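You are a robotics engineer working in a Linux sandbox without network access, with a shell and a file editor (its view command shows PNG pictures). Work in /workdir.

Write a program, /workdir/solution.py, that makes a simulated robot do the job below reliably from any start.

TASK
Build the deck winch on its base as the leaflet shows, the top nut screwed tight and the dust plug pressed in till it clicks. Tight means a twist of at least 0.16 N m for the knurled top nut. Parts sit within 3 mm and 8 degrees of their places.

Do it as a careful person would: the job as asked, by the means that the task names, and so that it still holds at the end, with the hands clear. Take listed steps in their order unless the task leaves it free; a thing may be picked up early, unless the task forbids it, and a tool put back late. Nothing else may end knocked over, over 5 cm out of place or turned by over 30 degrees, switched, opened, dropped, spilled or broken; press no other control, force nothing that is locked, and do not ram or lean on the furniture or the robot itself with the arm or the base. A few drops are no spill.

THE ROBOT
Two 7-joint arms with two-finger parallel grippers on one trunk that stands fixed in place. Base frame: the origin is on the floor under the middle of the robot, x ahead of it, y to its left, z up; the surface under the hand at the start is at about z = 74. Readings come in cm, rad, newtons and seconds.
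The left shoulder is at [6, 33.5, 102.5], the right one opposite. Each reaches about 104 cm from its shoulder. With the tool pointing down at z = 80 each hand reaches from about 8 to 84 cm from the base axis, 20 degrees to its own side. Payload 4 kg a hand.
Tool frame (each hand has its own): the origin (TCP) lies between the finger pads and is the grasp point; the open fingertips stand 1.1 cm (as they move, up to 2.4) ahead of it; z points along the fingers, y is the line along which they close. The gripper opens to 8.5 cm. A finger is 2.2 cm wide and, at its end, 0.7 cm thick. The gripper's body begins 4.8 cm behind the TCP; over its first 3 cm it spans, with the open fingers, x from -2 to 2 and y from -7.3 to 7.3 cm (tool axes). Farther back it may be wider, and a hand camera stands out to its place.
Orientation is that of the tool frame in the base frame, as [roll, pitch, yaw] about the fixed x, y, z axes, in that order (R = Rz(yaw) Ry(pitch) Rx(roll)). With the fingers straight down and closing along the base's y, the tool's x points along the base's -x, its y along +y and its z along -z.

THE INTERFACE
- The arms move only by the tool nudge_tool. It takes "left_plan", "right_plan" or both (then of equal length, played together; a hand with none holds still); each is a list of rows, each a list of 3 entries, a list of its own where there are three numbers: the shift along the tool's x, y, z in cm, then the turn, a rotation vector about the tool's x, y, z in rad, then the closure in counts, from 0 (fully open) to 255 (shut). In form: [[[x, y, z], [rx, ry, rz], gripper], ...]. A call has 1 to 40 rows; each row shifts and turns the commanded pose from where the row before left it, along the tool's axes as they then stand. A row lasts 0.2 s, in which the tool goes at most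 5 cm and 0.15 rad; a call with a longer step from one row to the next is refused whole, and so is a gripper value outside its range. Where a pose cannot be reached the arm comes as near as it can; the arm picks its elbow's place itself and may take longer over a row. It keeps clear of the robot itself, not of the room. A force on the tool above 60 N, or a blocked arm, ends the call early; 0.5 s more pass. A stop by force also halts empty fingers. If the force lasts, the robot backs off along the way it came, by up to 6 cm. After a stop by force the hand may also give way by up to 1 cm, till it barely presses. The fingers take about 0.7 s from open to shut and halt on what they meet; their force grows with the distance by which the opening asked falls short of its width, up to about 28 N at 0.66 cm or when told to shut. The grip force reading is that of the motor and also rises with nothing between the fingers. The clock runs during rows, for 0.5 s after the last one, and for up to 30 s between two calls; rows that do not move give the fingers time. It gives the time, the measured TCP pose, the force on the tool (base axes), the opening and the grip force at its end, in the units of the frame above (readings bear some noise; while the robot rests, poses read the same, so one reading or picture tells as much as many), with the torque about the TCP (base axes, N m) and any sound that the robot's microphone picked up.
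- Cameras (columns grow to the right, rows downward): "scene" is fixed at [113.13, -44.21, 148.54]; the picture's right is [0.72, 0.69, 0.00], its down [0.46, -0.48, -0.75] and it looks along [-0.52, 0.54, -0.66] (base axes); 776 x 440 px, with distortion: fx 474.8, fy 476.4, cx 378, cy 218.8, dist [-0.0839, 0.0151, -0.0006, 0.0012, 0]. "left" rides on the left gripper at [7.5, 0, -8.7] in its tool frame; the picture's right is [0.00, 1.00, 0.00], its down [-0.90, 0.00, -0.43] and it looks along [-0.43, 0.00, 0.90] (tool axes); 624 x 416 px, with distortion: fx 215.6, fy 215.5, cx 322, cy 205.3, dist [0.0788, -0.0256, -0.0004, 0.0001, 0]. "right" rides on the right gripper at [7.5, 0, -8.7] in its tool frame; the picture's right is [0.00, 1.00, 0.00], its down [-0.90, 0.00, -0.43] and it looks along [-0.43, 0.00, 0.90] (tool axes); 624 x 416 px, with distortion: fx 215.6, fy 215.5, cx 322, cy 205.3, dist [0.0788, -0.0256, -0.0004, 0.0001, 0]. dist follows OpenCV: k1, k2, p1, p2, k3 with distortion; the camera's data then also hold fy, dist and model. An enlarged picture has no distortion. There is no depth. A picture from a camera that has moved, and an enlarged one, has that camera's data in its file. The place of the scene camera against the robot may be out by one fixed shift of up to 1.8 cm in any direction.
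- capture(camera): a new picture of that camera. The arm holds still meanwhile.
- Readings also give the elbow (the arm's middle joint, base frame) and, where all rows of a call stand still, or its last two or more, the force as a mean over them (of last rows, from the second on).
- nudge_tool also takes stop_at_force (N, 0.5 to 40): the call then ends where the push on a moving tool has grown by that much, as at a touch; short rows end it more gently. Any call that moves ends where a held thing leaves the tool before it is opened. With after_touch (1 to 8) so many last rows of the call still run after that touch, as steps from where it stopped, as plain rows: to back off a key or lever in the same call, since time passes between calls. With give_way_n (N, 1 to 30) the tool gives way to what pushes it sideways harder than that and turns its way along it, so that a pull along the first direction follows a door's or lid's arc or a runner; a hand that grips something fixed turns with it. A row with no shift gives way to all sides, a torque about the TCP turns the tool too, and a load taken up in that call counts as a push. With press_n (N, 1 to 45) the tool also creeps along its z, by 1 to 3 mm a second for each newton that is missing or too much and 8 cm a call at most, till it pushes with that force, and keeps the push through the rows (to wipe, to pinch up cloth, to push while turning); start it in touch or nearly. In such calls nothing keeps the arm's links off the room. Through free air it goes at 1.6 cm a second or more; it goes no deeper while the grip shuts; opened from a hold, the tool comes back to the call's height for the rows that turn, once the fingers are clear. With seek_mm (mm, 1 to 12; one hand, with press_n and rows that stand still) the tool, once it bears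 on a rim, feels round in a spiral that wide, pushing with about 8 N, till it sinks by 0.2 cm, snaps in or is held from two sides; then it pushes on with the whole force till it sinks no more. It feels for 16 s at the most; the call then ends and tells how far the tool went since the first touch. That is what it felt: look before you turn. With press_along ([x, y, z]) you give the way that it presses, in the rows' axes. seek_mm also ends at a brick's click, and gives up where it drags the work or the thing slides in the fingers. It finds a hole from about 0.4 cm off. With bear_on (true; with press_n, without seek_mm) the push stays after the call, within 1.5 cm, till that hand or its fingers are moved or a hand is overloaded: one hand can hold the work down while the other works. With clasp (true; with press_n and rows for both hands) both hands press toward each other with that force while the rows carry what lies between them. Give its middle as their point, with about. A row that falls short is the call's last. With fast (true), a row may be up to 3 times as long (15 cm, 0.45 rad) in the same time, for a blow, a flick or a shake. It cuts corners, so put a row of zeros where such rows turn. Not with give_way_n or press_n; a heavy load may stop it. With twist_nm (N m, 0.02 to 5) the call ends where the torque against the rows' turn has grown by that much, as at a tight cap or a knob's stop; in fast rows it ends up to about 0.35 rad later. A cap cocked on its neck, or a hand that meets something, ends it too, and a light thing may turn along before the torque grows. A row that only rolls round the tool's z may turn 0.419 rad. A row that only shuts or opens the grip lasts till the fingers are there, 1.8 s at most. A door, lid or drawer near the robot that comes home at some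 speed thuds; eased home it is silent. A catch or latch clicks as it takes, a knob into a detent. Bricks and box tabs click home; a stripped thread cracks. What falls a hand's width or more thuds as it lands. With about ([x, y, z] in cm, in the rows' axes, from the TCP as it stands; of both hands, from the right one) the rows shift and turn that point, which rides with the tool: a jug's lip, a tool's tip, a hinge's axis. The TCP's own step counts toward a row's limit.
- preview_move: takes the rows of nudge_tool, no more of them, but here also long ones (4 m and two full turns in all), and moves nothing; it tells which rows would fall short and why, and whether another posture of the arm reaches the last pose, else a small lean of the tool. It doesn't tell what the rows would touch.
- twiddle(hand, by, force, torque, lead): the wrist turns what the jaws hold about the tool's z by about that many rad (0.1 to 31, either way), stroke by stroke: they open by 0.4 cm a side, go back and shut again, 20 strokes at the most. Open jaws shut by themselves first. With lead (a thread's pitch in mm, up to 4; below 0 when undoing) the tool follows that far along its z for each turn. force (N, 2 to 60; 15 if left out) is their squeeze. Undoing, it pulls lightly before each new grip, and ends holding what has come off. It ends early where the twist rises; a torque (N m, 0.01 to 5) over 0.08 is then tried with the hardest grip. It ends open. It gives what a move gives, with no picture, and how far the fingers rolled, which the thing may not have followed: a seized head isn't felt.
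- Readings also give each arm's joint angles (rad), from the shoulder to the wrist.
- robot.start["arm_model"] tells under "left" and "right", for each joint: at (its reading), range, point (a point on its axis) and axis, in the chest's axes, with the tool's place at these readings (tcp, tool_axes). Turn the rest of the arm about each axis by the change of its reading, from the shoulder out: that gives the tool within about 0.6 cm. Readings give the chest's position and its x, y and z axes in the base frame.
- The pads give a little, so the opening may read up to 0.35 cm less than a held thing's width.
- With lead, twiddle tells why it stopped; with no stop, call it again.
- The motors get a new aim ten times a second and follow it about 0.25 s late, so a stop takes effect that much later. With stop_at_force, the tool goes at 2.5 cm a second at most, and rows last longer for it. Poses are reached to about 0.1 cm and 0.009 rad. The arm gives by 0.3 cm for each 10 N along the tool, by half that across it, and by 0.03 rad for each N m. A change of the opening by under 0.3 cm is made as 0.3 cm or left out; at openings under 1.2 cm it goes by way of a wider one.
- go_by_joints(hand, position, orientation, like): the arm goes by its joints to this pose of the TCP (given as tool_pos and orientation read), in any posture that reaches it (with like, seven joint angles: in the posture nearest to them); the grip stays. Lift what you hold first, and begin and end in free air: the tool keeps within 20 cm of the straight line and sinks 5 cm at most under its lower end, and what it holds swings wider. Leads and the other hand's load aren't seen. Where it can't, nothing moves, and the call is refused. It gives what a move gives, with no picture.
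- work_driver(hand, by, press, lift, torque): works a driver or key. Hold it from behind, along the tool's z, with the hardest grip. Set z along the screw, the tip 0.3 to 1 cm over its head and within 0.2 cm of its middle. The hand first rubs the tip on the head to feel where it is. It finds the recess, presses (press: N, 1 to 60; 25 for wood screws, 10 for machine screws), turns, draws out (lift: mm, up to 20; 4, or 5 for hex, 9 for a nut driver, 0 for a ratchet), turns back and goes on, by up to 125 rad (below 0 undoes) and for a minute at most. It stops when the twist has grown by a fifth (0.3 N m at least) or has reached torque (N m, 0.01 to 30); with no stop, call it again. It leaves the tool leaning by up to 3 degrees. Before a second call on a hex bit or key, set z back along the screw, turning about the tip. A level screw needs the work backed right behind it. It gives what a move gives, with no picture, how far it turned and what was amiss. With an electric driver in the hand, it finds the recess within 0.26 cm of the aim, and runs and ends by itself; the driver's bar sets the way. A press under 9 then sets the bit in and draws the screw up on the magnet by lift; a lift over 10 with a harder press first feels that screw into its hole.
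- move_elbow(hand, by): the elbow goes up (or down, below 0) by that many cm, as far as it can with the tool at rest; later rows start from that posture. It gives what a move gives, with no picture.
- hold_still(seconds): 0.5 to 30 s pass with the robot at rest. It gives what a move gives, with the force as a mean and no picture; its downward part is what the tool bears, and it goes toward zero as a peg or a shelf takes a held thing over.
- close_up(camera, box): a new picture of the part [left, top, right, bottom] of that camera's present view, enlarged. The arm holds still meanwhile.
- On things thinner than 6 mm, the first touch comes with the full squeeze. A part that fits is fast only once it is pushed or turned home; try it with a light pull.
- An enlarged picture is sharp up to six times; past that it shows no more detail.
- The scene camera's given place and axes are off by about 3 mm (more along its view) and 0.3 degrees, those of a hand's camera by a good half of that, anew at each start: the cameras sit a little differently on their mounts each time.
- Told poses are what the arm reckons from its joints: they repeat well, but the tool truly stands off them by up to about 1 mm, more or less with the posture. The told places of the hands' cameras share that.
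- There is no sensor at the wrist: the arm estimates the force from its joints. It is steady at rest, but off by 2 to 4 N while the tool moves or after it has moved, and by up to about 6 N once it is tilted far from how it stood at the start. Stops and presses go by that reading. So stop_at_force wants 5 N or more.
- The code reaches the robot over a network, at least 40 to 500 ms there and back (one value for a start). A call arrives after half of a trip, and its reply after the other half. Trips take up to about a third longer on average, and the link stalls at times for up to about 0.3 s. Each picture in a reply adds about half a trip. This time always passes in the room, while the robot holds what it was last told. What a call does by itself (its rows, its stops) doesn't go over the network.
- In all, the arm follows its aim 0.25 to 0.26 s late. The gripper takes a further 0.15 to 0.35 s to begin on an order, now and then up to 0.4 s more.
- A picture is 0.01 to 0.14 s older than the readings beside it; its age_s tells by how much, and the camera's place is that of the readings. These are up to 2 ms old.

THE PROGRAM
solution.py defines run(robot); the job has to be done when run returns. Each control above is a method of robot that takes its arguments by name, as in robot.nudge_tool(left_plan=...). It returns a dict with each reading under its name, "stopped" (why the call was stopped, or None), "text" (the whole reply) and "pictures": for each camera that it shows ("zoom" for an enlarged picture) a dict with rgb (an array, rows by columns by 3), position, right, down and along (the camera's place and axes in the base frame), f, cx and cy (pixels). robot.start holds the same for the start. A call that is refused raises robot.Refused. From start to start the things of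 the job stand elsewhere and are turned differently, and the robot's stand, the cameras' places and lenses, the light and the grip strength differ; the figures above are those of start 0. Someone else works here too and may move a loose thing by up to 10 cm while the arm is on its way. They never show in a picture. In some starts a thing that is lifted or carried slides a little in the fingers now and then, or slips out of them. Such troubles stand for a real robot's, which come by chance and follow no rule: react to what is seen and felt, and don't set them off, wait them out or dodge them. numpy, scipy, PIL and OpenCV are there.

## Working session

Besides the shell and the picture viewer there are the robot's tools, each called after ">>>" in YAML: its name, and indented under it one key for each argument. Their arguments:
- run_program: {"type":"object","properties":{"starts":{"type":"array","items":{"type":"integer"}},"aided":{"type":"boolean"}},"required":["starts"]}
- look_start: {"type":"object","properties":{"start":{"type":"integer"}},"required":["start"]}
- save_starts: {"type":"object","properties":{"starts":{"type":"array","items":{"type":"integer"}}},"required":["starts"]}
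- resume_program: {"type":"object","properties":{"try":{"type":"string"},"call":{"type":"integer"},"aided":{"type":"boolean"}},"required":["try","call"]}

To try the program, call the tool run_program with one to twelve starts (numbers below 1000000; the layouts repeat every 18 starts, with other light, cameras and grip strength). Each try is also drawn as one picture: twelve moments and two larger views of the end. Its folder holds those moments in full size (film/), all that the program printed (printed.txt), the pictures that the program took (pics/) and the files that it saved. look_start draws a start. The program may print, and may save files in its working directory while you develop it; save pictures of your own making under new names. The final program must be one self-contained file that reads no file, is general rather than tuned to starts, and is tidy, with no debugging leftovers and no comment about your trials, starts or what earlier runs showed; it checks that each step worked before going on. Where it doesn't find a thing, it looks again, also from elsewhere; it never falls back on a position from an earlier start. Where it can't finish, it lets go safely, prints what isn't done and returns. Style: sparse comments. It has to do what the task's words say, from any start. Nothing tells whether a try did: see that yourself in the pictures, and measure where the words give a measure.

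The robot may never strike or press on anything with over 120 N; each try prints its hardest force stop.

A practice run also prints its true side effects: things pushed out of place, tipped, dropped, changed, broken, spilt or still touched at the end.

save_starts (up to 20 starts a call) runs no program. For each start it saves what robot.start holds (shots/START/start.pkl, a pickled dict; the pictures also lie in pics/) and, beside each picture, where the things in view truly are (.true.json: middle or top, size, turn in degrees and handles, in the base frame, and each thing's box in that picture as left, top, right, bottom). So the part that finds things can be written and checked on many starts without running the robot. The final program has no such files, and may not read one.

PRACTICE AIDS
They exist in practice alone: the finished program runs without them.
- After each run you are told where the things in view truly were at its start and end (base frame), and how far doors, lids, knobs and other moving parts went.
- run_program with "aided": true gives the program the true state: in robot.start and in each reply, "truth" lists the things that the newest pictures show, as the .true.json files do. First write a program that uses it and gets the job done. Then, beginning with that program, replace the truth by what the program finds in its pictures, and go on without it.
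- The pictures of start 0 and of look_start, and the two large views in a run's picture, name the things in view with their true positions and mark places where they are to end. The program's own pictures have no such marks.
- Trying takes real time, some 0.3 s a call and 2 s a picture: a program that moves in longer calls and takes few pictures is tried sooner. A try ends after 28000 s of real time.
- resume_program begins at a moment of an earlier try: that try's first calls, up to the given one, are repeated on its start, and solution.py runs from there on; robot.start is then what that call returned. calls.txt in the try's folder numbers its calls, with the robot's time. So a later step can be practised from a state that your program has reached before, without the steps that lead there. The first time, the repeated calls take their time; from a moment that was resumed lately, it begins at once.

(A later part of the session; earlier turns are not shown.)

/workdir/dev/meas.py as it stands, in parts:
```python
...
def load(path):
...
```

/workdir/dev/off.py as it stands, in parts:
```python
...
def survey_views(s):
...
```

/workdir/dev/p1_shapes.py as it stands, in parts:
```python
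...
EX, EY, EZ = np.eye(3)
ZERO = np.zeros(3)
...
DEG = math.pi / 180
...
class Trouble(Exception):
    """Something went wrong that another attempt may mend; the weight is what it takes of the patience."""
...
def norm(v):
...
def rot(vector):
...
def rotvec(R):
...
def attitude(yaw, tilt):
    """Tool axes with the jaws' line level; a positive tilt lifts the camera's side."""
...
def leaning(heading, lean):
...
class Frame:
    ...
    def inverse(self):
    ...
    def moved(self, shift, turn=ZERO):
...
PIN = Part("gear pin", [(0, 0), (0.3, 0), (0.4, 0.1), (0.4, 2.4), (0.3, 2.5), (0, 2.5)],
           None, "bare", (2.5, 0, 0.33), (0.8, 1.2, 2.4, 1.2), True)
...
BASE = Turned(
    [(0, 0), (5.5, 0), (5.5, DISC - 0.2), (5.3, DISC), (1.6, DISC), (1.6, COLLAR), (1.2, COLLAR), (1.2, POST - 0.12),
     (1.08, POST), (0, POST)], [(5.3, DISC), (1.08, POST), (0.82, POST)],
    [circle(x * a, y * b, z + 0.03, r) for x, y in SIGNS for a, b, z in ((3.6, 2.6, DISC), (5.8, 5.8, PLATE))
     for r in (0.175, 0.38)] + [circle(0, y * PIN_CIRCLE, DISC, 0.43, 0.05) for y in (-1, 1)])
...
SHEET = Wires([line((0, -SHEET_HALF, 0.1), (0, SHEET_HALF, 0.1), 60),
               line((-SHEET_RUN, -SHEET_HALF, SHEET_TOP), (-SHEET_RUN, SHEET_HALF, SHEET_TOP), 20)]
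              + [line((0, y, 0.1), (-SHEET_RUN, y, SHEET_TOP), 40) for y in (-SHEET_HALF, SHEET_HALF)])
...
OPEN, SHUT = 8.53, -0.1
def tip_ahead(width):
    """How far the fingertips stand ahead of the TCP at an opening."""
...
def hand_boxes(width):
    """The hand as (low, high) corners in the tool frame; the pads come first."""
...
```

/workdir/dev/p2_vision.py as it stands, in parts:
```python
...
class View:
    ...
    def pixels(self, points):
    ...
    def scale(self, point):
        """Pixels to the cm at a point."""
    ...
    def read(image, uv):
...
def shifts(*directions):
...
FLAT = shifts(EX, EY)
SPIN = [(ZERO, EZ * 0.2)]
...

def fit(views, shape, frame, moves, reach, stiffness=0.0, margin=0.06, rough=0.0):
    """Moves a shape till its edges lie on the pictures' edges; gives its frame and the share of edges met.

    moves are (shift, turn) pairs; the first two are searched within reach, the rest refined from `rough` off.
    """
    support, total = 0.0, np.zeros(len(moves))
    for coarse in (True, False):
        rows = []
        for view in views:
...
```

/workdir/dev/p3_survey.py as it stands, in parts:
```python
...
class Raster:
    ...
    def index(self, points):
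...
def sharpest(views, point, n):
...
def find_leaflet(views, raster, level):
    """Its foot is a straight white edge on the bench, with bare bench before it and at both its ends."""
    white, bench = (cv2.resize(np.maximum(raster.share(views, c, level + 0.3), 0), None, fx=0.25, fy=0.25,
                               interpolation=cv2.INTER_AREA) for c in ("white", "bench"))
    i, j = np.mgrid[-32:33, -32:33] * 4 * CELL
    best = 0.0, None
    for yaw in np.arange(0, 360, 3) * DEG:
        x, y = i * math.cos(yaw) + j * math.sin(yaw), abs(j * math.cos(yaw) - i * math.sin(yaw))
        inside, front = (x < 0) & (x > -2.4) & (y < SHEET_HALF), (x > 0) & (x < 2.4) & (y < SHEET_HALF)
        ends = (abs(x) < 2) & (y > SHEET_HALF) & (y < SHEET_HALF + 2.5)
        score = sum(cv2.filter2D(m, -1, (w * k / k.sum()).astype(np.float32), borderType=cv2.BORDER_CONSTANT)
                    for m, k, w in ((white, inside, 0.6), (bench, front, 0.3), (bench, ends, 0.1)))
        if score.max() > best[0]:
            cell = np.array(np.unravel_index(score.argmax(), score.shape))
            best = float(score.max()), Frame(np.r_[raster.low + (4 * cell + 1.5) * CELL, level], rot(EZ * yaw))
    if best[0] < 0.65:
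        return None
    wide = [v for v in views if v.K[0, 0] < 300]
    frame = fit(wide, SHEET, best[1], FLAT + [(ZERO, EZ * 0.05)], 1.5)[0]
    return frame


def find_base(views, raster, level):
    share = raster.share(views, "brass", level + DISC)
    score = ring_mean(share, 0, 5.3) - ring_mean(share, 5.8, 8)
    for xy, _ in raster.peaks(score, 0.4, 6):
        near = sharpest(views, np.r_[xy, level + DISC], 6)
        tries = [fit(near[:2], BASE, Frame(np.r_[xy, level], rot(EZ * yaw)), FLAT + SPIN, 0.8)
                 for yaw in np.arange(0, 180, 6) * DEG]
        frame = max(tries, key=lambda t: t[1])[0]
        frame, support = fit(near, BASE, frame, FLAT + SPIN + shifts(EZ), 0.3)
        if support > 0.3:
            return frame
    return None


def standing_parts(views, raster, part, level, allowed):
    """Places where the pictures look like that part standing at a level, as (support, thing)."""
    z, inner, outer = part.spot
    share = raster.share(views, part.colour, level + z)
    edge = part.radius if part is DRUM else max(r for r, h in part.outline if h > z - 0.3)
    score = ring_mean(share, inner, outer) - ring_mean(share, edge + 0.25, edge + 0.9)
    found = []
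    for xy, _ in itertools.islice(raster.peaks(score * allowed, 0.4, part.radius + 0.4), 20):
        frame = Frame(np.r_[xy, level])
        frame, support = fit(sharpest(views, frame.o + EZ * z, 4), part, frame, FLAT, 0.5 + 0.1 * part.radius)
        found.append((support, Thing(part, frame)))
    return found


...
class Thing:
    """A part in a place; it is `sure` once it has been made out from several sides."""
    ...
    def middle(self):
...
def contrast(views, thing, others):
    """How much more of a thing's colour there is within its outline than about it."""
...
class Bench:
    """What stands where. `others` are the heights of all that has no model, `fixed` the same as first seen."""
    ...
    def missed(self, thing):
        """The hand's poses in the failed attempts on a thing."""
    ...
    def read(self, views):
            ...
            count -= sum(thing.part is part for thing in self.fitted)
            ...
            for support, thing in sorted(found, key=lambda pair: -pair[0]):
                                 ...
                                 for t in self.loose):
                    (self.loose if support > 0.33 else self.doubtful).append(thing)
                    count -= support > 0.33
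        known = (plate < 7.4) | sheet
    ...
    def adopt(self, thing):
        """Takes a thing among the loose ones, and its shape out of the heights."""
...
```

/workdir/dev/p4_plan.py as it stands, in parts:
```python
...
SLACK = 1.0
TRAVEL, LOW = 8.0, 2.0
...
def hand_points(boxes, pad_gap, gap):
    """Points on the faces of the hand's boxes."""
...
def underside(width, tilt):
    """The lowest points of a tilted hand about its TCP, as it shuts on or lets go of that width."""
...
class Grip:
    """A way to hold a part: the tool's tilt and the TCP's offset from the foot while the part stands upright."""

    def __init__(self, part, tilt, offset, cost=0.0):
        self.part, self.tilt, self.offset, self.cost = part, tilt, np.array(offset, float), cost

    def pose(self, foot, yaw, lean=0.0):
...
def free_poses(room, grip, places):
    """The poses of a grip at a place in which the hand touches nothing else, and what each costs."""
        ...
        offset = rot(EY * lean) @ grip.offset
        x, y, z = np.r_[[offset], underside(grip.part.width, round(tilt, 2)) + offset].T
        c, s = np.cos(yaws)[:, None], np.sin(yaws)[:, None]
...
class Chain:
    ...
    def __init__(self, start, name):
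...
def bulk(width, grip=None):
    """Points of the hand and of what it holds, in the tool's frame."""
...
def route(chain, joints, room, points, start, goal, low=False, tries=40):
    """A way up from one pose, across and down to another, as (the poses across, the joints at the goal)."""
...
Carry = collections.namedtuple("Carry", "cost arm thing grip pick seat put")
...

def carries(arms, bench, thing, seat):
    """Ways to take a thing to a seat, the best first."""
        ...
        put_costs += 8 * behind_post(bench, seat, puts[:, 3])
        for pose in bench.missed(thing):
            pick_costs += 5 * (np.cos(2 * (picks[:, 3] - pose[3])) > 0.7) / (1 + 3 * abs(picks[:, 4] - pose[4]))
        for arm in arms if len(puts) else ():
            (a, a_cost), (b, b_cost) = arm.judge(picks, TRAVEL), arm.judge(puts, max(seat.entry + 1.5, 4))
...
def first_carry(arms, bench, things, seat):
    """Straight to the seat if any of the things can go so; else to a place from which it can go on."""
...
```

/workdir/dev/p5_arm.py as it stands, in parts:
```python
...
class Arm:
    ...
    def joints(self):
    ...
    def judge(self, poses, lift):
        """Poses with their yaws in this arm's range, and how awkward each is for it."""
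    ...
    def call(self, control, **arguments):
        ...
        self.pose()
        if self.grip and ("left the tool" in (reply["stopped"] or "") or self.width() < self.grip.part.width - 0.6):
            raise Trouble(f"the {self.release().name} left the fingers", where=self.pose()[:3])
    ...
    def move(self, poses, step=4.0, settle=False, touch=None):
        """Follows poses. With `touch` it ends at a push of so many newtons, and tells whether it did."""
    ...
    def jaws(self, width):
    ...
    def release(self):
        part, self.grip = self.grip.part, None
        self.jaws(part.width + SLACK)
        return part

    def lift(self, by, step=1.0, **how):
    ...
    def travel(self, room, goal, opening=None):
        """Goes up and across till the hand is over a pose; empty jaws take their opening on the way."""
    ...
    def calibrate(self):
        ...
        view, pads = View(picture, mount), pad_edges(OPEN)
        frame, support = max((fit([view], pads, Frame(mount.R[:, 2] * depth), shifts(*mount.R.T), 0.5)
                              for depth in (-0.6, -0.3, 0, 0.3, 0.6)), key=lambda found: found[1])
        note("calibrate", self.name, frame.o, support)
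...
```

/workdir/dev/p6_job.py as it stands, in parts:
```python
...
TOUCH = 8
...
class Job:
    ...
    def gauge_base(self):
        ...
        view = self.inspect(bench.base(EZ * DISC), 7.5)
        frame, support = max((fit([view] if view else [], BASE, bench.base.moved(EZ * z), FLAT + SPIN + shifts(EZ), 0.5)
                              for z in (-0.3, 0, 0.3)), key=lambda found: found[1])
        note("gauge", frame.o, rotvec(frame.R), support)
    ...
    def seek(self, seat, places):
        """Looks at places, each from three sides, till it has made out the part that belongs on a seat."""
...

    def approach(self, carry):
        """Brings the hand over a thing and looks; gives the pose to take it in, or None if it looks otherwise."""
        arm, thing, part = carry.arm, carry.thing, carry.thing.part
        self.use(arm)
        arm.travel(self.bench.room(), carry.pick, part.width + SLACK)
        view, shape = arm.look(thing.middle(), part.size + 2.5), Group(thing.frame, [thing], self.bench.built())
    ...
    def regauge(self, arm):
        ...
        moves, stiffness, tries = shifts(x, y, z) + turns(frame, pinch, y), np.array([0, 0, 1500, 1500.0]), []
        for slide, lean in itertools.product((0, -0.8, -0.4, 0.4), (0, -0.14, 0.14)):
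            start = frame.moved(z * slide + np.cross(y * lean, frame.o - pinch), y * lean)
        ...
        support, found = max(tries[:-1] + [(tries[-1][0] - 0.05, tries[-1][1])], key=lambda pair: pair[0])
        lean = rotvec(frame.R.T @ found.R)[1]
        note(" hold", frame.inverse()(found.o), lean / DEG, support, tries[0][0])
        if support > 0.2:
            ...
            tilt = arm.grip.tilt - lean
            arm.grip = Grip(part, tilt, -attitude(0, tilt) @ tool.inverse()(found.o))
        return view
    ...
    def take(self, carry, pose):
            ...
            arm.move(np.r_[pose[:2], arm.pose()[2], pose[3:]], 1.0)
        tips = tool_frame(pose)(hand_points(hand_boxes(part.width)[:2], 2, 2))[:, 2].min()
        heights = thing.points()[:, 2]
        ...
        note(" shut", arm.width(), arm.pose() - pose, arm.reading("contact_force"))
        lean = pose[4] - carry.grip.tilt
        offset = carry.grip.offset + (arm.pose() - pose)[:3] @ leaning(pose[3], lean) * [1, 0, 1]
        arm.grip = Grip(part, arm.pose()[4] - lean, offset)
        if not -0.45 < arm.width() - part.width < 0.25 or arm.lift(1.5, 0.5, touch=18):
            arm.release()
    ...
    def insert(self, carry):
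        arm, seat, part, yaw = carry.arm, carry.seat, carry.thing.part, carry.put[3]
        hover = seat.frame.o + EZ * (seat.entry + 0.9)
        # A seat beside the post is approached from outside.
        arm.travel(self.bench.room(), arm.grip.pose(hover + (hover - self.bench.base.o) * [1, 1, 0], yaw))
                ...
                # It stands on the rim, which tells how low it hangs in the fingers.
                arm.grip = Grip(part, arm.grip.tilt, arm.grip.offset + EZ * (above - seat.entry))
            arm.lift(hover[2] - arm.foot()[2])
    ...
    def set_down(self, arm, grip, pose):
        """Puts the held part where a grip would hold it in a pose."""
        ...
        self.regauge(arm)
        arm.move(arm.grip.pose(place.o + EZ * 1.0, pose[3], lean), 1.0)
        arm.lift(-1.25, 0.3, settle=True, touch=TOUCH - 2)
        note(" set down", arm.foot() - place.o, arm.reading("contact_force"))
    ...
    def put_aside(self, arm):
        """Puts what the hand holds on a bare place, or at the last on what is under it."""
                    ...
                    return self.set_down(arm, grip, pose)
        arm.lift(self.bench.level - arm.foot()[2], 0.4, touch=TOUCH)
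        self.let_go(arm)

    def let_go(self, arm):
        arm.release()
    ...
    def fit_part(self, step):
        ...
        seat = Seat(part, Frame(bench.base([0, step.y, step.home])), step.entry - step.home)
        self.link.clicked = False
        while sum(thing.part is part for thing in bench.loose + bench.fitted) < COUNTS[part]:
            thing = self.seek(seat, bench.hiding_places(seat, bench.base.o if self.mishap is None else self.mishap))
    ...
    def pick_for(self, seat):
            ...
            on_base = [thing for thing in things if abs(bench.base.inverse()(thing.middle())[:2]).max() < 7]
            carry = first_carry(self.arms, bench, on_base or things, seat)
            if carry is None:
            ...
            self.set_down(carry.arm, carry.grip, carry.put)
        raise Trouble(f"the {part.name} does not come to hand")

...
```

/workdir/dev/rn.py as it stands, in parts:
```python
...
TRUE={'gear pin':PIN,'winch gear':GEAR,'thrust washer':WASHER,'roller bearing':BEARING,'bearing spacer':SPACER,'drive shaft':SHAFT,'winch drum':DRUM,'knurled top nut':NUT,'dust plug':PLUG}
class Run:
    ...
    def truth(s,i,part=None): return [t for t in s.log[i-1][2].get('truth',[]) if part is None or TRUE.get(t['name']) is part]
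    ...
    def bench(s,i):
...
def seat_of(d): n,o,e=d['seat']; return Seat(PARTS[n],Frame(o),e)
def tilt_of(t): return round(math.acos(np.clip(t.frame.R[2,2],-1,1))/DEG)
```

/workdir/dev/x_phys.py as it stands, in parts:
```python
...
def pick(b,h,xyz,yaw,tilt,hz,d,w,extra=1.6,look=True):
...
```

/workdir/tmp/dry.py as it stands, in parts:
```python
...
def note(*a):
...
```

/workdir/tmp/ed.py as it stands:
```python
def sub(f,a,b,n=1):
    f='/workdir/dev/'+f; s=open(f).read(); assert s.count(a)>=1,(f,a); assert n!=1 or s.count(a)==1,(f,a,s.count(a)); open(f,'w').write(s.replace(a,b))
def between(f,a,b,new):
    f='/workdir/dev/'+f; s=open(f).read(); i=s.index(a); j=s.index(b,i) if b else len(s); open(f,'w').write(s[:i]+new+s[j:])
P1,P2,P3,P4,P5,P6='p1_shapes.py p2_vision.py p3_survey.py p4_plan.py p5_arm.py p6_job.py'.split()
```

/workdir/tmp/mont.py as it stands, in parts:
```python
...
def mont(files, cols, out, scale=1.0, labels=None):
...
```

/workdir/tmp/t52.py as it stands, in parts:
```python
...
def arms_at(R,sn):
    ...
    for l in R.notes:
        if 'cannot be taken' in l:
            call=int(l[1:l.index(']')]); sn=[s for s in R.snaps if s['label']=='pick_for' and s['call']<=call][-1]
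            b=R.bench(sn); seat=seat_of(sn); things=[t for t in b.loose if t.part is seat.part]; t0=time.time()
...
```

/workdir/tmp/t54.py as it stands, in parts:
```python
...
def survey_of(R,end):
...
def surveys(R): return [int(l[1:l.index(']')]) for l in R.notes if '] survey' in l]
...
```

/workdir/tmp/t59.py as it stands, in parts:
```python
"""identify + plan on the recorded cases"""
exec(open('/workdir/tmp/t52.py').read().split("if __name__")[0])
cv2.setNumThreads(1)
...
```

View /workdir/tmp/a.png

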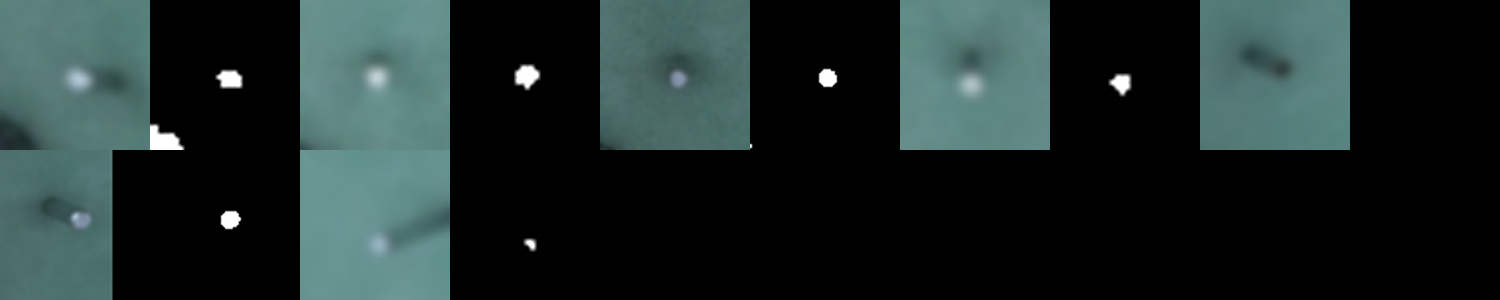

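```bash
cd /workdir && cat > tmp/e1.py <<'E'
exec(open('/workdir/tmp/ed.py').read())
sub(P3,'''        frame = Frame(np.r_[xy, level])
        frame, support = fit(sharpest(views, frame.o + EZ * z, 4), part, frame, FLAT, 0.5 + 0.1 * part.radius)
        found.append((support, Thing(part, frame)))''','''        near = sharpest(views, np.r_[xy, level + z], 4)
        frame, support = best_of(fit(near, part, Frame(np.r_[xy, level]), FLAT, reach)
                                 for reach in (0.2, 0.5 + 0.1 * part.radius))
        found.append((support, Thing(part, frame)))''')
sub(P2,'''def fit(views, shape''','''def best_of(fits):
    return max(fits, key=lambda found: found[1])


def fit(views, shape''')
sub(P3,'''        tries = [fit(near[:2], BASE, Frame(np.r_[xy, level], rot(EZ * yaw)), FLAT + SPIN, 0.8)
                 for yaw in np.arange(0, 180, 6) * DEG]
        frame = max(tries, key=lambda t: t[1])[0]
''','''        frame, _ = best_of(fit(near[:2], BASE, Frame(np.r_[xy, level], rot(EZ * yaw)), FLAT + SPIN, 0.8)
                           for yaw in np.arange(0, 180, 6) * DEG)
''')
sub(P5,'''        frame, support = max((fit([view], pads, Frame(mount.R[:, 2] * depth), shifts(*mount.R.T), 0.5)
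                              for depth in (-0.6, -0.3, 0, 0.3, 0.6)), key=lambda found: found[1])''','''        frame, support = best_of(fit([view], pads, Frame(mount.R[:, 2] * depth), shifts(*mount.R.T), 0.5)
                                 for depth in (-0.6, -0.3, 0, 0.3, 0.6))''')
sub(P6,'''        frame, support = max((fit([view] if view else [], BASE, bench.base.moved(EZ * z), FLAT + SPIN + shifts(EZ), 0.5)
                              for z in (-0.3, 0, 0.3)), key=lambda found: found[1])''','''        frame, support = best_of(fit([view] if view else [], BASE, bench.base.moved(EZ * z), FLAT + SPIN + shifts(EZ), 0.5)
                                 for z in (-0.3, 0, 0.3))''')
sub(P3,'''    frame = fit(wide, SHEET, best[1], FLAT + [(ZERO, EZ * 0.05)], 1.5)[0]
    return frame''','''    return fit(wide, SHEET, best[1], FLAT + [(ZERO, EZ * 0.05)], 1.5)[0]''')
E
python3 tmp/e1.py && cat > tmp/t63.py <<'E'
exec(open('/workdir/tmp/t54.py').read().split("if __name__")[0])
_sp=standing_parts; OUT=[]
def standing_parts(views,raster,part,level,allowed):
    f=_sp(views,raster,part,level,allowed)
    for s,t in f:
        d=min([norm(t.middle()-x['centre']) for x in T if TRUE[x['name']] is part]); other=min([(norm((t.middle()-x['centre'])[:2]),x['name']) for x in T])
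        OUT.append((NAME,part.name,s,d,other,t.middle()))
    return f
if sys.argv[1]=='a':
    for s in range(18): NAME=f'L{s}'; T=[t for t in truth(s) if t['name'] in TRUE]; Bench().read(survey_views(s))
else:
    for d in sorted(glob.glob('runs/022_*')+glob.glob('runs/023_*')):
        R=Run(d[5:]); NAME=d[5:]; T=[t for t in truth(int(d.split('start')[1])) if t['name'] in TRUE]; Bench().read(survey_of(R,surveys(R)[0]))
pickle.dump(OUT,open(f'tmp/sp_{sys.argv[1]}.pkl','wb'))
E
(python3 tmp/t63.py a &) ; python3 tmp/t63.py b; python3 - <<'E'
import pickle, numpy as np
O=pickle.load(open('/workdir/tmp/sp_a.pkl','rb'))+pickle.load(open('/workdir/tmp/sp_b.pkl','rb'))
for p in dict.fromkeys(o[1] for o in O):
    t=sorted(o[2] for o in O if o[1]==p and o[3]<0.6); f=sorted(((round(o[2],2),o[4][1] if o[4][0]<3 else '-') for o in O if o[1]==p and o[3]>1.5),reverse=True)
    print(p,len(t),np.round(t[:6],2),'false',f[:4], [x[0] for x in f if x[1]=='-'][:4])
E
```

```text
drum 42 [0.54 0.56 0.58 0.58 0.59 0.6 ] false [] []
top nut 42 [0.53 0.55 0.55 0.58 0.59 0.6 ] false [] []
thrust washer 42 [0.56 0.56 0.57 0.57 0.59 0.6 ] false [] []
roller bearing 84 [0.42 0.49 0.49 0.49 0.49 0.51] false [] []
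bearing spacer 42 [0.52 0.54 0.54 0.55 0.55 0.55] false [(0.21, '-'), (0.19, '-'), (0.19, '-'), (0.18, '-')] [0.21, 0.19, 0.19, 0.18]
gear 84 [0.31 0.32 0.33 0.34 0.35 0.37] false [] []
dust plug 42 [0.5  0.51 0.52 0.55 0.59 0.6 ] false [(0.57, 'roller bearing'), (0.57, 'roller bearing'), (0.56, 'roller bearing'), (0.55, 'roller bearing')] [0.27, 0.26, 0.25, 0.25]
drive shaft 42 [0.45 0.49 0.55 0.55 0.56 0.57] false [(0.35, 'dust plug'), (0.32, 'dust plug'), (0.29, '-'), (0.28, 'dust plug')] [0.29, 0.28, 0.28, 0.27]
gear pin 84 [0.27 0.34 0.36 0.38 0.39 0.4 ] false [(0.4, '-'), (0.38, '-'), (0.37, '-'), (0.34, '-')] [0.4, 0.38, 0.37, 0.34]
```

```bash
cd /workdir && cat > tmp/t64.py <<'E'
exec(open('/workdir/tmp/t54.py').read().split("if __name__")[0])
import pickle
O=pickle.load(open('/workdir/tmp/sp_a.pkl','rb'))+pickle.load(open('/workdir/tmp/sp_b.pkl','rb'))
F=sorted([o for o in O if o[1]=='gear pin' and o[3]>1.5],key=lambda o:-o[2])[:6]+sorted([o for o in O if o[1]=='gear pin' and o[3]<.6],key=lambda o:o[2])[:4]
ims=[]
for name,_,s,d,other,m in F:
    if name[0]=='L': V=survey_views(int(name[1:]))
    else: R=Run(name); V=survey_of(R,surveys(R)[0])
    b=Bench(); b.read(V); t=Thing(PIN,Frame(m-EZ*1.25)); near=sharpest(V,m+EZ*1.25,4)
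    print(name,round(s,2),m.round(1),round(d,1),'contrast',round(contrast(near,t,[]),2),[round(fit([v],PIN,t.frame,FLAT,0.05)[1],2) for v in near],[round(v.scale(m),1) for v in near],'leaf',b.leaflet.inverse()(m).round())
    for v in near:
        u=v.pixels(m[None])[0]; k=int(3*v.scale(m)); im=cv2.copyMakeBorder(bgr(v),99,99,99,99,0); x,y=u.round().astype(int)+99; ims.append(cv2.resize(im[y-k:y+k,x-k:x+k],(150,150),interpolation=cv2.INTER_CUBIC))
mont(ims,8,'tmp/a.png')
E
python3 tmp/t64.py
```

```text
022_start10 0.4 [32.  58.6 75.2] 60.0 contrast 0.6 [0.4] [np.float64(5.7)] leaf [-18.  60.   1.]
022_start10 0.38 [32.  58.5 75.2] 59.9 contrast 0.62 [0.39] [np.float64(5.7)] leaf [-18.  60.   1.]
L10 0.37 [31.9 59.  75.2] 60.3 contrast 0.58 [0.35] [np.float64(5.7)] leaf [-19.  60.   1.]
022_start10 0.34 [31.4 49.5 75.2] 52.4 contrast 0.56 [0.35, 0.31, 0.43] [np.float64(14.1), np.float64(6.6), np.float64(6.0)] leaf [-18.  51.   1.]
L17 0.34 [29.4 55.1 75.2] 40.2 contrast 0.09 [0.33] [np.float64(5.9)] leaf [ 55. -57.   1.]
022_start3 0.33 [66.6 17.4 75.2] 20.5 contrast 0.42 [0.3, 0.38, 0.31, 0.42] [np.float64(12.0), np.float64(12.0), np.float64(5.2), np.float64(5.2)] leaf [ 17. -36.   1.]
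023_start13 0.27 [47.9 11.2 75.2] 0.3 contrast 0.18 [0.24, 0.73, 0.78, 0.73] [np.float64(12.7), np.float64(12.5), np.float64(6.2), np.float64(5.5)] leaf [ 38. -18.   1.]
023_start15 0.34 [61.1 19.7 75.2] 0.1 contrast 0.24 [0.56, 0.68, 0.15, 0.42] [np.float64(12.0), np.float64(12.0), np.float64(12.0), np.float64(11.0)] leaf [ 13. -50.   1.]
023_start2 0.36 [65.7  4.6 75.2] 0.1 contrast 0.33 [0.71, 0.65, 0.39, 0.3] [np.float64(12.0), np.float64(11.9), np.float64(5.6), np.float64(5.3)] leaf [ 18. -16.   1.]
022_start6 0.38 [72.1 14.4 75.2] 0.1 contrast 0.24 [0.68, 0.65, 0.8, 0.55] [np.float64(12.0), np.float64(11.9), np.float64(5.2), np.float64(5.2)] leaf [  5. -31.   1.]
```

View /workdir/tmp/a.png

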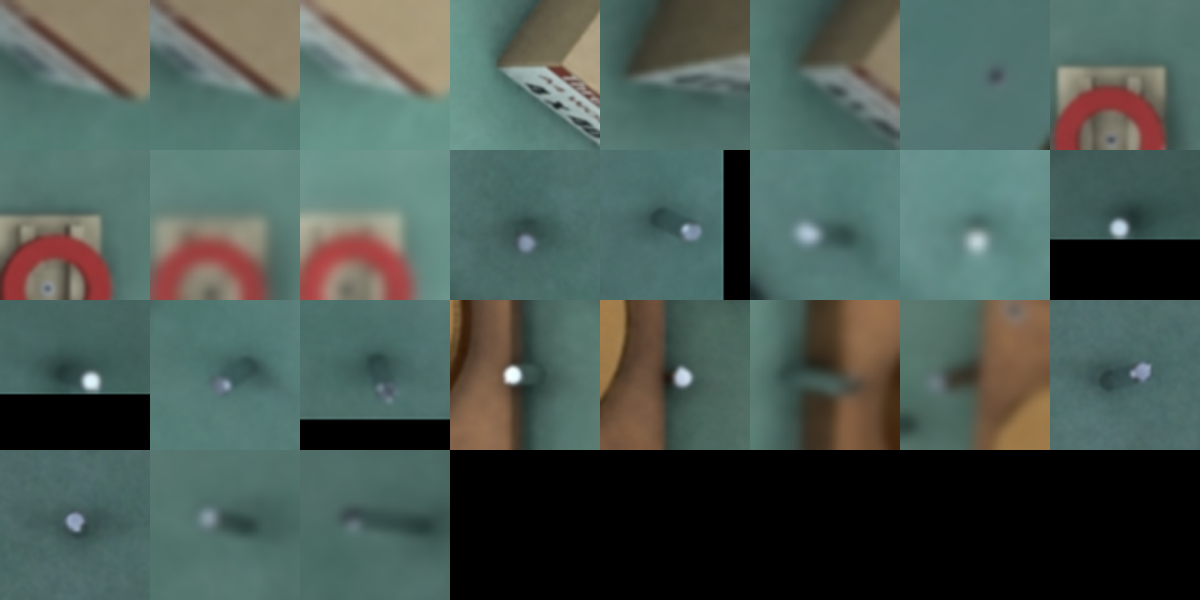

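```bash
cd /workdir && cat > tmp/e1.py <<'E'
exec(open('/workdir/tmp/ed.py').read())
sub(P3,'''        frame, support = best_of(fit(near, part, Frame(np.r_[xy, level]), FLAT, reach)
                                 for reach in (0.2, 0.5 + 0.1 * part.radius))
        found.append((support, Thing(part, frame)))''','''        frame = fit(near, part, Frame(np.r_[xy, level]), FLAT, 0.5 + 0.1 * part.radius)[0]
        support = sum(fit([view], part, frame, FLAT, 0.3)[1] for view in near) / max(len(near), 3)
        found.append((support, Thing(part, frame)))''')
E
python3 tmp/e1.py; (python3 tmp/t63.py a &) ; python3 tmp/t63.py b; cat > tmp/t65.py <<'E'
import pickle, numpy as np
O=pickle.load(open('/workdir/tmp/sp_a.pkl','rb'))+pickle.load(open('/workdir/tmp/sp_b.pkl','rb'))
for p in dict.fromkeys(o[1] for o in O):
    t=sorted(o[2] for o in O if o[1]==p and o[3]<0.6); f=sorted(((round(o[2],2),o[4][1] if o[4][0]<3 else '-') for o in O if o[1]==p and o[3]>1.5),reverse=True)
    print(p,len(t),np.round(t[:6],2),'false',f[:4], [x[0] for x in f if x[1]=='-'][:6])
E
python3 tmp/t65.py
```

```text
drum 42 [0.35 0.52 0.55 0.55 0.56 0.64] false [] []
top nut 42 [0.67 0.68 0.7  0.71 0.71 0.72] false [] []
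thrust washer 42 [0.69 0.71 0.72 0.72 0.72 0.72] false [] []
roller bearing 84 [0.58 0.6  0.6  0.6  0.6  0.6 ] false [] []
bearing spacer 42 [0.62 0.62 0.62 0.63 0.63 0.64] false [(0.22, '-'), (0.21, '-'), (0.21, '-'), (0.21, '-')] [0.22, 0.21, 0.21, 0.21, 0.21, 0.21]
gear 84 [0.41 0.41 0.41 0.41 0.44 0.44] false [] []
dust plug 42 [0.63 0.64 0.64 0.66 0.69 0.72] false [(0.63, 'roller bearing'), (0.62, 'roller bearing'), (0.61, 'roller bearing'), (0.61, 'roller bearing')] [0.3, 0.3, 0.29, 0.29, 0.29, 0.29]
drive shaft 42 [0.6  0.62 0.63 0.63 0.64 0.65] false [(0.38, 'dust plug'), (0.37, 'dust plug'), (0.33, 'dust plug'), (0.33, 'dust plug')] [0.28, 0.28, 0.24, 0.23, 0.22, 0.21]
gear pin 84 [0.47 0.49 0.5  0.5  0.51 0.51] false [(0.38, '-'), (0.38, '-'), (0.35, 'thrust washer'), (0.34, 'thrust washer')] [0.38, 0.38, 0.34, 0.34, 0.34, 0.34]
```

```bash
cd /workdir && cat > tmp/e1.py <<'E'
exec(open('/workdir/tmp/ed.py').read())
sub(P3,"/ max(len(near), 3)","/ max(len(near), 2)")
sub(P3,'''                    (self.loose if support > 0.33 else self.doubtful).append(thing)
                    count -= support > 0.33''','''                    (self.loose if support > 0.39 else self.doubtful).append(thing)
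                    count -= support > 0.39''')
sub(P4,'''    def __init__(self, part, tilt, offset, cost=0.0):
        self.part, self.tilt, self.offset, self.cost = part, tilt, np.array(offset, float), cost
''','''    def __init__(self, part, tilt, offset, cost=0.0, width=None):
        self.part, self.tilt, self.offset, self.cost = part, tilt, np.array(offset, float), cost
        self.width = width or part.width

    def amended(self, tilt, offset):
        return Grip(self.part, tilt, offset, self.cost, self.width)
''')
sub(P4,"underside(grip.part.width, round(tilt, 2))","underside(grip.width, round(tilt, 2))")
open('/workdir/dev/p4_plan.py','a').write('''

def any_pinch(arms, bench, thing):
    """For a thing that lies too close to others for its own grips: a carry to nowhere in any grip that lifts it."""
    room, middle, points, found = bench.room(thing), thing.middle(), thing.points(), []
    foot, size = np.r_[middle[:2], points[:, 2].min()], thing.part.size
    for yaw, tilt in itertools.product(np.arange(0, 360, 10) * DEG, np.array([-40, -20, 0, 20, 40]) * DEG):
        local = (points - middle) @ attitude(yaw, tilt)
        low, high = local[:, 1].min(), local[:, 1].max()
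        width, faces = round(high - low, 1), [local[abs(local[:, 1] - y) < 0.06][:, ::2] for y in (low, high)]
        for aside, depth in itertools.product(np.linspace(-1, 1, 9) * (size + 0.5), np.linspace(-1, 1, 11) * size):
            a, b = (face[(abs(face[:, 0] - aside) < 0.95) & (face[:, 1] < depth - 0.15)] for face in faces)
            skew = norm(a.mean(0) - b.mean(0)) / width if len(a) and len(b) else 1
            if skew < 0.3 and width < OPEN - SLACK:
                tcp = middle + attitude(yaw, tilt) @ [aside, (low + high) / 2, depth - tip_ahead(width)]
                cost = 10 * skew + 2 * abs(a[:, 0].mean() - aside) + abs(aside) - 3 * min(depth - a[:, 1].min(), 1)
                grip = Grip(thing.part, tilt, (tcp - foot) @ rot(EZ * yaw), cost, width)
                poses, costs = free_poses(room, grip, [(foot, np.array([yaw]), 0, cost)])
                costs += repeats(bench, thing, poses)
                for arm in arms if len(poses) else ():
                    (pose,), (awkward,) = arm.judge(poses, TRAVEL)
                    found.append(Carry(costs[0] + awkward, arm, thing, grip, pose, None, None))
    for carry in sorted(found, key=lambda carry: carry.cost)[:20]:
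        arm = carry.arm
        if carry.cost < 100 and route(arm.chain, arm.joints(), bench.room(), bulk(carry.grip.width + SLACK), arm.pose(),
                                      carry.pick):
            return carry
    return None
''')
sub(P4,'''        for pose in bench.missed(thing):
            pick_costs += 5 * (np.cos(2 * (picks[:, 3] - pose[3])) > 0.7) / (1 + 3 * abs(picks[:, 4] - pose[4]))
''','''        pick_costs += repeats(bench, thing, picks)
''')
sub(P4,'''def carries(arms''','''def repeats(bench, thing, poses):
    """What poses cost for being like those that have failed on a thing."""
    return sum(5 * (np.cos(2 * (poses[:, 3] - old[3])) > 0.7) / (1 + 3 * abs(poses[:, 4] - old[4]))
               for old in bench.missed(thing))


def carries(arms''')
sub(P5,"self.width() < self.grip.part.width - 0.6","self.width() < self.grip.width - 0.6")
sub(P5,'''        part, self.grip = self.grip.part, None
        self.jaws(part.width + SLACK)
        return part''','''        grip, self.grip = self.grip, None
        self.jaws(grip.width + SLACK)
        return grip.part''')
sub(P6,"arm.travel(self.bench.room(), carry.pick, part.width + SLACK)","arm.travel(self.bench.room(), carry.pick, carry.grip.width + SLACK)")
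between(P6,"        for slide, lean in itertools.product((0, -0.8","        lean = rotvec(frame.R.T @ found.R)[1]",'''        for slide, lean, reach in [(0, 0, 0.35), *itertools.product((0, -0.8, -0.4, 0.4), (0, -0.14, 0.14), [0.8])]:
            start = frame.moved(z * slide + np.cross(y * lean, frame.o - pinch), y * lean)
            found, support = fit([view], part, start, moves, reach, stiffness, margin=-0.02)
            tries.append((found, support - 0.13 * (reach - 0.35) - 0.1 * abs(slide) - 0.2 * abs(lean)))
        found, support = best_of(tries)
''')
sub(P6,"lean / DEG, support, tries[0][0])","lean / DEG, support, tries[0][1])")
sub(P6,"arm.grip = Grip(part, tilt, -attitude(0, tilt) @ tool.inverse()(found.o))","arm.grip = arm.grip.amended(tilt, -attitude(0, tilt) @ tool.inverse()(found.o))")
sub(P6,'''        arm, thing, part = carry.arm, carry.thing, carry.thing.part
        if norm((pose''','''        arm, thing, part, grip = carry.arm, carry.thing, carry.thing.part, carry.grip
        if norm((pose''')
sub(P6,"hand_points(hand_boxes(part.width)[:2], 2, 2)","hand_points(hand_boxes(grip.width)[:2], 2, 2)")
sub(P6,'''        lean = pose[4] - carry.grip.tilt
        offset = carry.grip.offset + (arm.pose() - pose)[:3] @ leaning(pose[3], lean) * [1, 0, 1]
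        arm.grip = Grip(part, arm.pose()[4] - lean, offset)
        if not -0.45 < arm.width() - part.width < 0.25''','''        lean = pose[4] - grip.tilt
        off = (arm.pose() - pose)[:3] @ leaning(pose[3], lean) * [1, 0, 1]
        arm.grip = grip.amended(arm.pose()[4] - lean, grip.offset + off)
        if not -0.45 < arm.width() - grip.width < 0.25''')
sub(P6,"arm.grip = Grip(part, arm.grip.tilt, arm.grip.offset + EZ * (above - seat.entry))","arm.grip = arm.grip.amended(arm.grip.tilt, arm.grip.offset + EZ * (above - seat.entry))")
sub(P6,'''        arm.move(arm.grip.pose(place.o + EZ * 1.0, pose[3], lean), 1.0)
        arm.lift(-1.25, 0.3, settle=True, touch=TOUCH - 2)''','''        arm.move(arm.grip.pose(place.o + EZ * 1.8, pose[3], lean), 1.0)
        arm.lift(-2.05, 0.3, settle=True, touch=TOUCH - 2)''')
sub(P6,"        self.link.clicked = False\n        while","        while")
sub(P6,'''        hover = seat.frame.o + EZ * (seat.entry + 0.9)
''','''        hover, self.link.clicked = seat.frame.o + EZ * (seat.entry + 0.9), False
''')
between(P6,"            carry = first_carry(self.arms","        raise Trouble(f\"the {part.name} does not come",'''            things = on_base or things
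            carry = first_carry(self.arms, bench, things, seat) or any_pinch(self.arms, bench, things[0])
            if carry is None and things[0].sure:
                raise Trouble(f"the {part.name} cannot be taken", weight=3)
            if carry is None:
                self.look_again(things[0], seat)
                continue
            note("take", part.name, carry.arm.name, carry.thing.middle(), "cost", carry.cost, "grip", carry.grip.offset, carry.grip.tilt / DEG, "pick", carry.pick[3:] / DEG, "put", *(["PINCH", carry.grip.width] if carry.seat is None else [carry.put[:3], carry.put[3:] / DEG]), "direct" * (carry.seat is seat))
            pose = self.approach(carry)
            if pose is None:
                bench.misses.append((carry.thing, carry.pick))
                self.look_again(carry.thing, seat)
                continue
            self.take(carry, pose)
            if carry.seat is seat:
                return carry
            if carry.seat:
                self.set_down(carry.arm, carry.grip, carry.put)
            else:
                self.put_aside(carry.arm)
                self.look_again(bench.loose[-1], seat)
''')
sub(P6,'''    def approach(self, carry):''','''    def look_again(self, thing, seat):
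        self.bench.loose.remove(thing)
        self.bench.adopt(self.seek(seat, [thing.middle()]))

    def approach(self, carry):''')
sub(P6,'''        arm.lift(self.bench.level - arm.foot()[2], 0.4, touch=TOUCH)
        self.let_go(arm)
''','''        arm.lift(self.bench.level - arm.foot()[2], 0.4, touch=TOUCH)
        self.bench.loose.append(Thing(grip.part, Frame(arm.foot())))
        self.let_go(arm)
''')
E
python3 tmp/e1.py && cat > tmp/t66.py <<'E'
exec(open('/workdir/tmp/t52.py').read().split("if __name__")[0])
for d in sorted(glob.glob('runs/023_*')):
    R=Run(d[5:])
    for l in R.notes:
        if 'cannot be taken' in l:
            call=int(l[1:l.index(']')]); sn=[s for s in R.snaps if s['label']=='pick_for' and s['call']<=call][-1]
            b=R.bench(sn); seat=seat_of(sn); things=[t for t in b.loose if t.part is seat.part]; t0=time.time(); arms=arms_at(R,sn)
            c=any_pinch(arms,b,things[0])
            print(d[14:],call,seat.part.name,things[0].middle().round(1),tilt_of(things[0]),c and (c.arm.name[0],round(c.cost,1),c.grip.width,c.grip.offset.round(1),(c.pick[3:]/DEG).round()),round(time.time()-t0),flush=True)
E
python3 tmp/t66.py 2>&1 | cut -c1-170
```

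```text
1 232 gear pin [ 93.4 -56.3  75.4] 57 None 0
1 360 gear pin [ 93.9 -58.7  74.9] 56 None 0
1 788 drive shaft [ 55.9 -28.1  75. ] 85 ('r', np.float64(-2.2), np.float64(6.6), array([ 0. , -0.1,  2.1]), array([-70.,   0.])) 0
1 816 drum [ 57.8 -34.4  77.5] 0 None 0
11 301 gear pin [ 93.2 -60.2  74.8] 34 None 0
11 417 gear pin [ 93.  -62.3  74.6] 51 None 0
12 261 gear [53.8 -3.3 76.3] 79 None 0
15 196 gear pin [ 92.8 -64.8  78.9] 63 None 0
15 326 gear pin [ 93.7 -64.6  74.8] 29 None 0
2 126 gear pin [31.9 65.  75.3] 0 None 1
2 152 gear pin [ 34.4 -47.6  75.3] 0 None 1
2 647 gear [64.2 19.6 74.6] 0 None 1
2 981 thrust washer [ 66.3 -16.   74.2] 0 None 1
2 1007 roller bearing [54.5  6.4 74.9] 0 None 5
3 219 gear [76.  16.2 74.6] 0 ('l', np.float64(-1.6), np.float64(2.8), array([ 0.8, -0. ,  2.8]), array([130.,  20.])) 1
3 399 thrust washer [63.8 16.4 74.2] 0 None 1
3 425 roller bearing [42.6  7.2 74.9] 0 ('l', np.float64(-3.0), np.float64(3.6), array([ 0. , -0. ,  2.9]), array([90.,  0.])) 1
3 772 bearing spacer [ 93.7 -37.3  82.8] 97 None 0
3 865 bearing spacer [ 98.9 -63.5  73.1] 77 None 0
4 222 gear pin [ 98.1 -63.3  76.1] 30 None 0
4 519 gear pin [96.2 32.1 74.1] 67 None 0
4 672 thrust washer [63.9 16.1 74.2] 0 None 1
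4 698 roller bearing [44.9 26.1 74.9] 0 ('l', np.float64(-2.9), np.float64(3.6), array([ 0. , -0. ,  2.9]), array([90.,  0.])) 1
4 953 drive shaft [98.2 48.9 77.2] 0 None 1
4 1171 dust plug [62.1 21.2 74.9] 0 ('l', np.float64(-1.9), np.float64(2.5), array([0. , 0. , 3.1]), array([100.,   0.])) 1
4 1207 dust plug [62.1 21.3 74.9] 0 ('l', np.float64(-1.1), np.float64(2.5), array([0.8, 0. , 3.2]), array([100.,  20.])) 1
5 216 thrust washer [ 67.1 -13.8  75. ] 0 None 1
5 242 roller bearing [86.4 -4.1 74.9] 0 ('r', np.float64(-1.6), np.float64(3.6), array([ 1.5, -0. ,  2.7]), array([-150.,   40.])) 1
8 235 gear pin [95.6 42.  75.4] 32 None 0
8 392 gear pin [96.1 32.1 74.8] 40 None 0
8 538 gear pin [96.1 31.  74.7] 29 None 0
```

```bash
cd /workdir && sed -n 1,30p tmp/mock.py | cut -c1-220; cat tmp/t59.py | cut -c1-240
```

```text
exec(open('/workdir/dev/off.py').read())
PARTS={p.name:p for p in COUNTS}
def bench(s):
    d=pickle.load(open('/workdir/tmp/benches.pkl','rb'))[s]; b=Bench(); b.base=Frame(*d['base']); b.leaflet=Frame(*d['leaflet']); b.others=d['others']
    b.loose=[Thing(PARTS[n],Frame(o)) for n,o in d['loose']]; return b
class L:
    def __init__(s,st): s.readings=dict(st)
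def put_arm(arm,q):
    f=arm.chain.forward(q)[0]; from scipy.spatial.transform import Rotation as Rot
    r=arm.link.readings; r[arm.name+'_joint angles']=q; r[arm.name+'_tool_pos']=f.o; r[arm.name+'_orientation']=Rot.from_matrix(f.R).as_euler('xyz'); arm.pose()
def swivel(arm):
    p=arm.chain.forward(arm.joints())[1]; u=(p[5]-p[1])/norm(p[5]-p[1]); e=p[3]-p[1]; e-=u*(e@u); up=EZ-u*u[2]; return round(math.degrees(math.atan2(np.cross(up,e)@u,up@e)))*-arm.side
STEPS=[(PIN,(0,3.1,1.7),1.6),(PIN,(0,-3.1,1.7),1.6),(GEAR,(0,3.1,2.7),2.1),(GEAR,(0,-3.1,2.7),2.1),(WASHER,(0,0,4.3),7.5),(BEARING,(0,0,4.7),7.1),(SPACER,(0,0,6.5),5.3),(BEARING,(0,0,7.7),4.1),(SHAFT,(0,0,5.8),6),(DRUM,(
def park(arm): return np.array([42,47*arm.side,106,arm.side*60*DEG,0])
def go(arm,room,pts,goal):
    r=route(arm.chain,arm.joints(),room,pts,arm.pose(),goal)
    if r is None: print('   NO ROUTE',arm.name,arm.pose(),goal); return 0
    put_arm(arm,r[1]); return r[0][:,2].max()
if __name__=='__main__':
  for s in map(int,sys.argv[1:]) if len(sys.argv)>1 else range(18):
    b=bench(s); link=L(pickle.load(open(f'/workdir/shots/{s}/start.pkl','rb'))); arms=[Arm(link,h) for h in SIDE]
    for a in arms: go(a,b.room(),bulk(OPEN),park(a)); a.parked=True
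    print('layout',s,b.base.o)
    for part,foot,lift in STEPS:
      seat=Seat(b.base(foot),lift-1,part in (WASHER,BEARING,SPACER))
      for _ in range(3):
        t=time.time(); c=first_carry(arms,b,[th for th in b.loose if th.part is part],seat); t=time.time()-t
        if not c:
            th=[t for t in b.loose if t.part is part][0]; print('  !!',part.name,th.frame.o,round(t,1))
        else:
"""identify + plan on the recorded cases"""
exec(open('/workdir/tmp/t52.py').read().split("if __name__")[0])
cv2.setNumThreads(1)
def note(*a): pass
k=int(sys.argv[1]); D=pickle.load(open('tmp/feat0.pkl','rb'))+pickle.load(open('tmp/feat1.pkl','rb'))
def sc(c):
    col=np.array(c['col']); w=col[:,0]/max(col[:,0].sum(),1e-6); return c['sup']*(col[:,1]-col[:,2])@w
D=sorted([o for o in D if o['near'] or max(map(sc,o['cands']),default=0)>0.11],key=lambda o:(o['run'],o['call']))[k::2]; R=None; out=[]
for o in D:
    if R is None or not R.dir.endswith('/'+o['run']): R=Run(o['run'])
    sn=[s for s in R.snaps if s['call']==o['call'] and s['label']=='identify'][0]; b=R.bench(sn); seat=seat_of(sn)
    like,t=b.identify([R.view(i) for i in sn['views']],seat,sn['point'])
    if t is None: continue
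    err=min([(round(norm(t.middle()-m),2),tt) for m,tt in o['far']],default=None); plan=''
    if like>0.17 and not seat.holds(t):
        b.adopt(t); plan=desc(first_carry(arms_at(R,sn),b,[t],seat),seat)
    print(o['run'][9:],o['call'],o['part'][-7:],f"{like:.2f}",t.middle().round(1),tilt_of(t),err,'SEAT'*int(seat.holds(t)),plan,flush=True)
```

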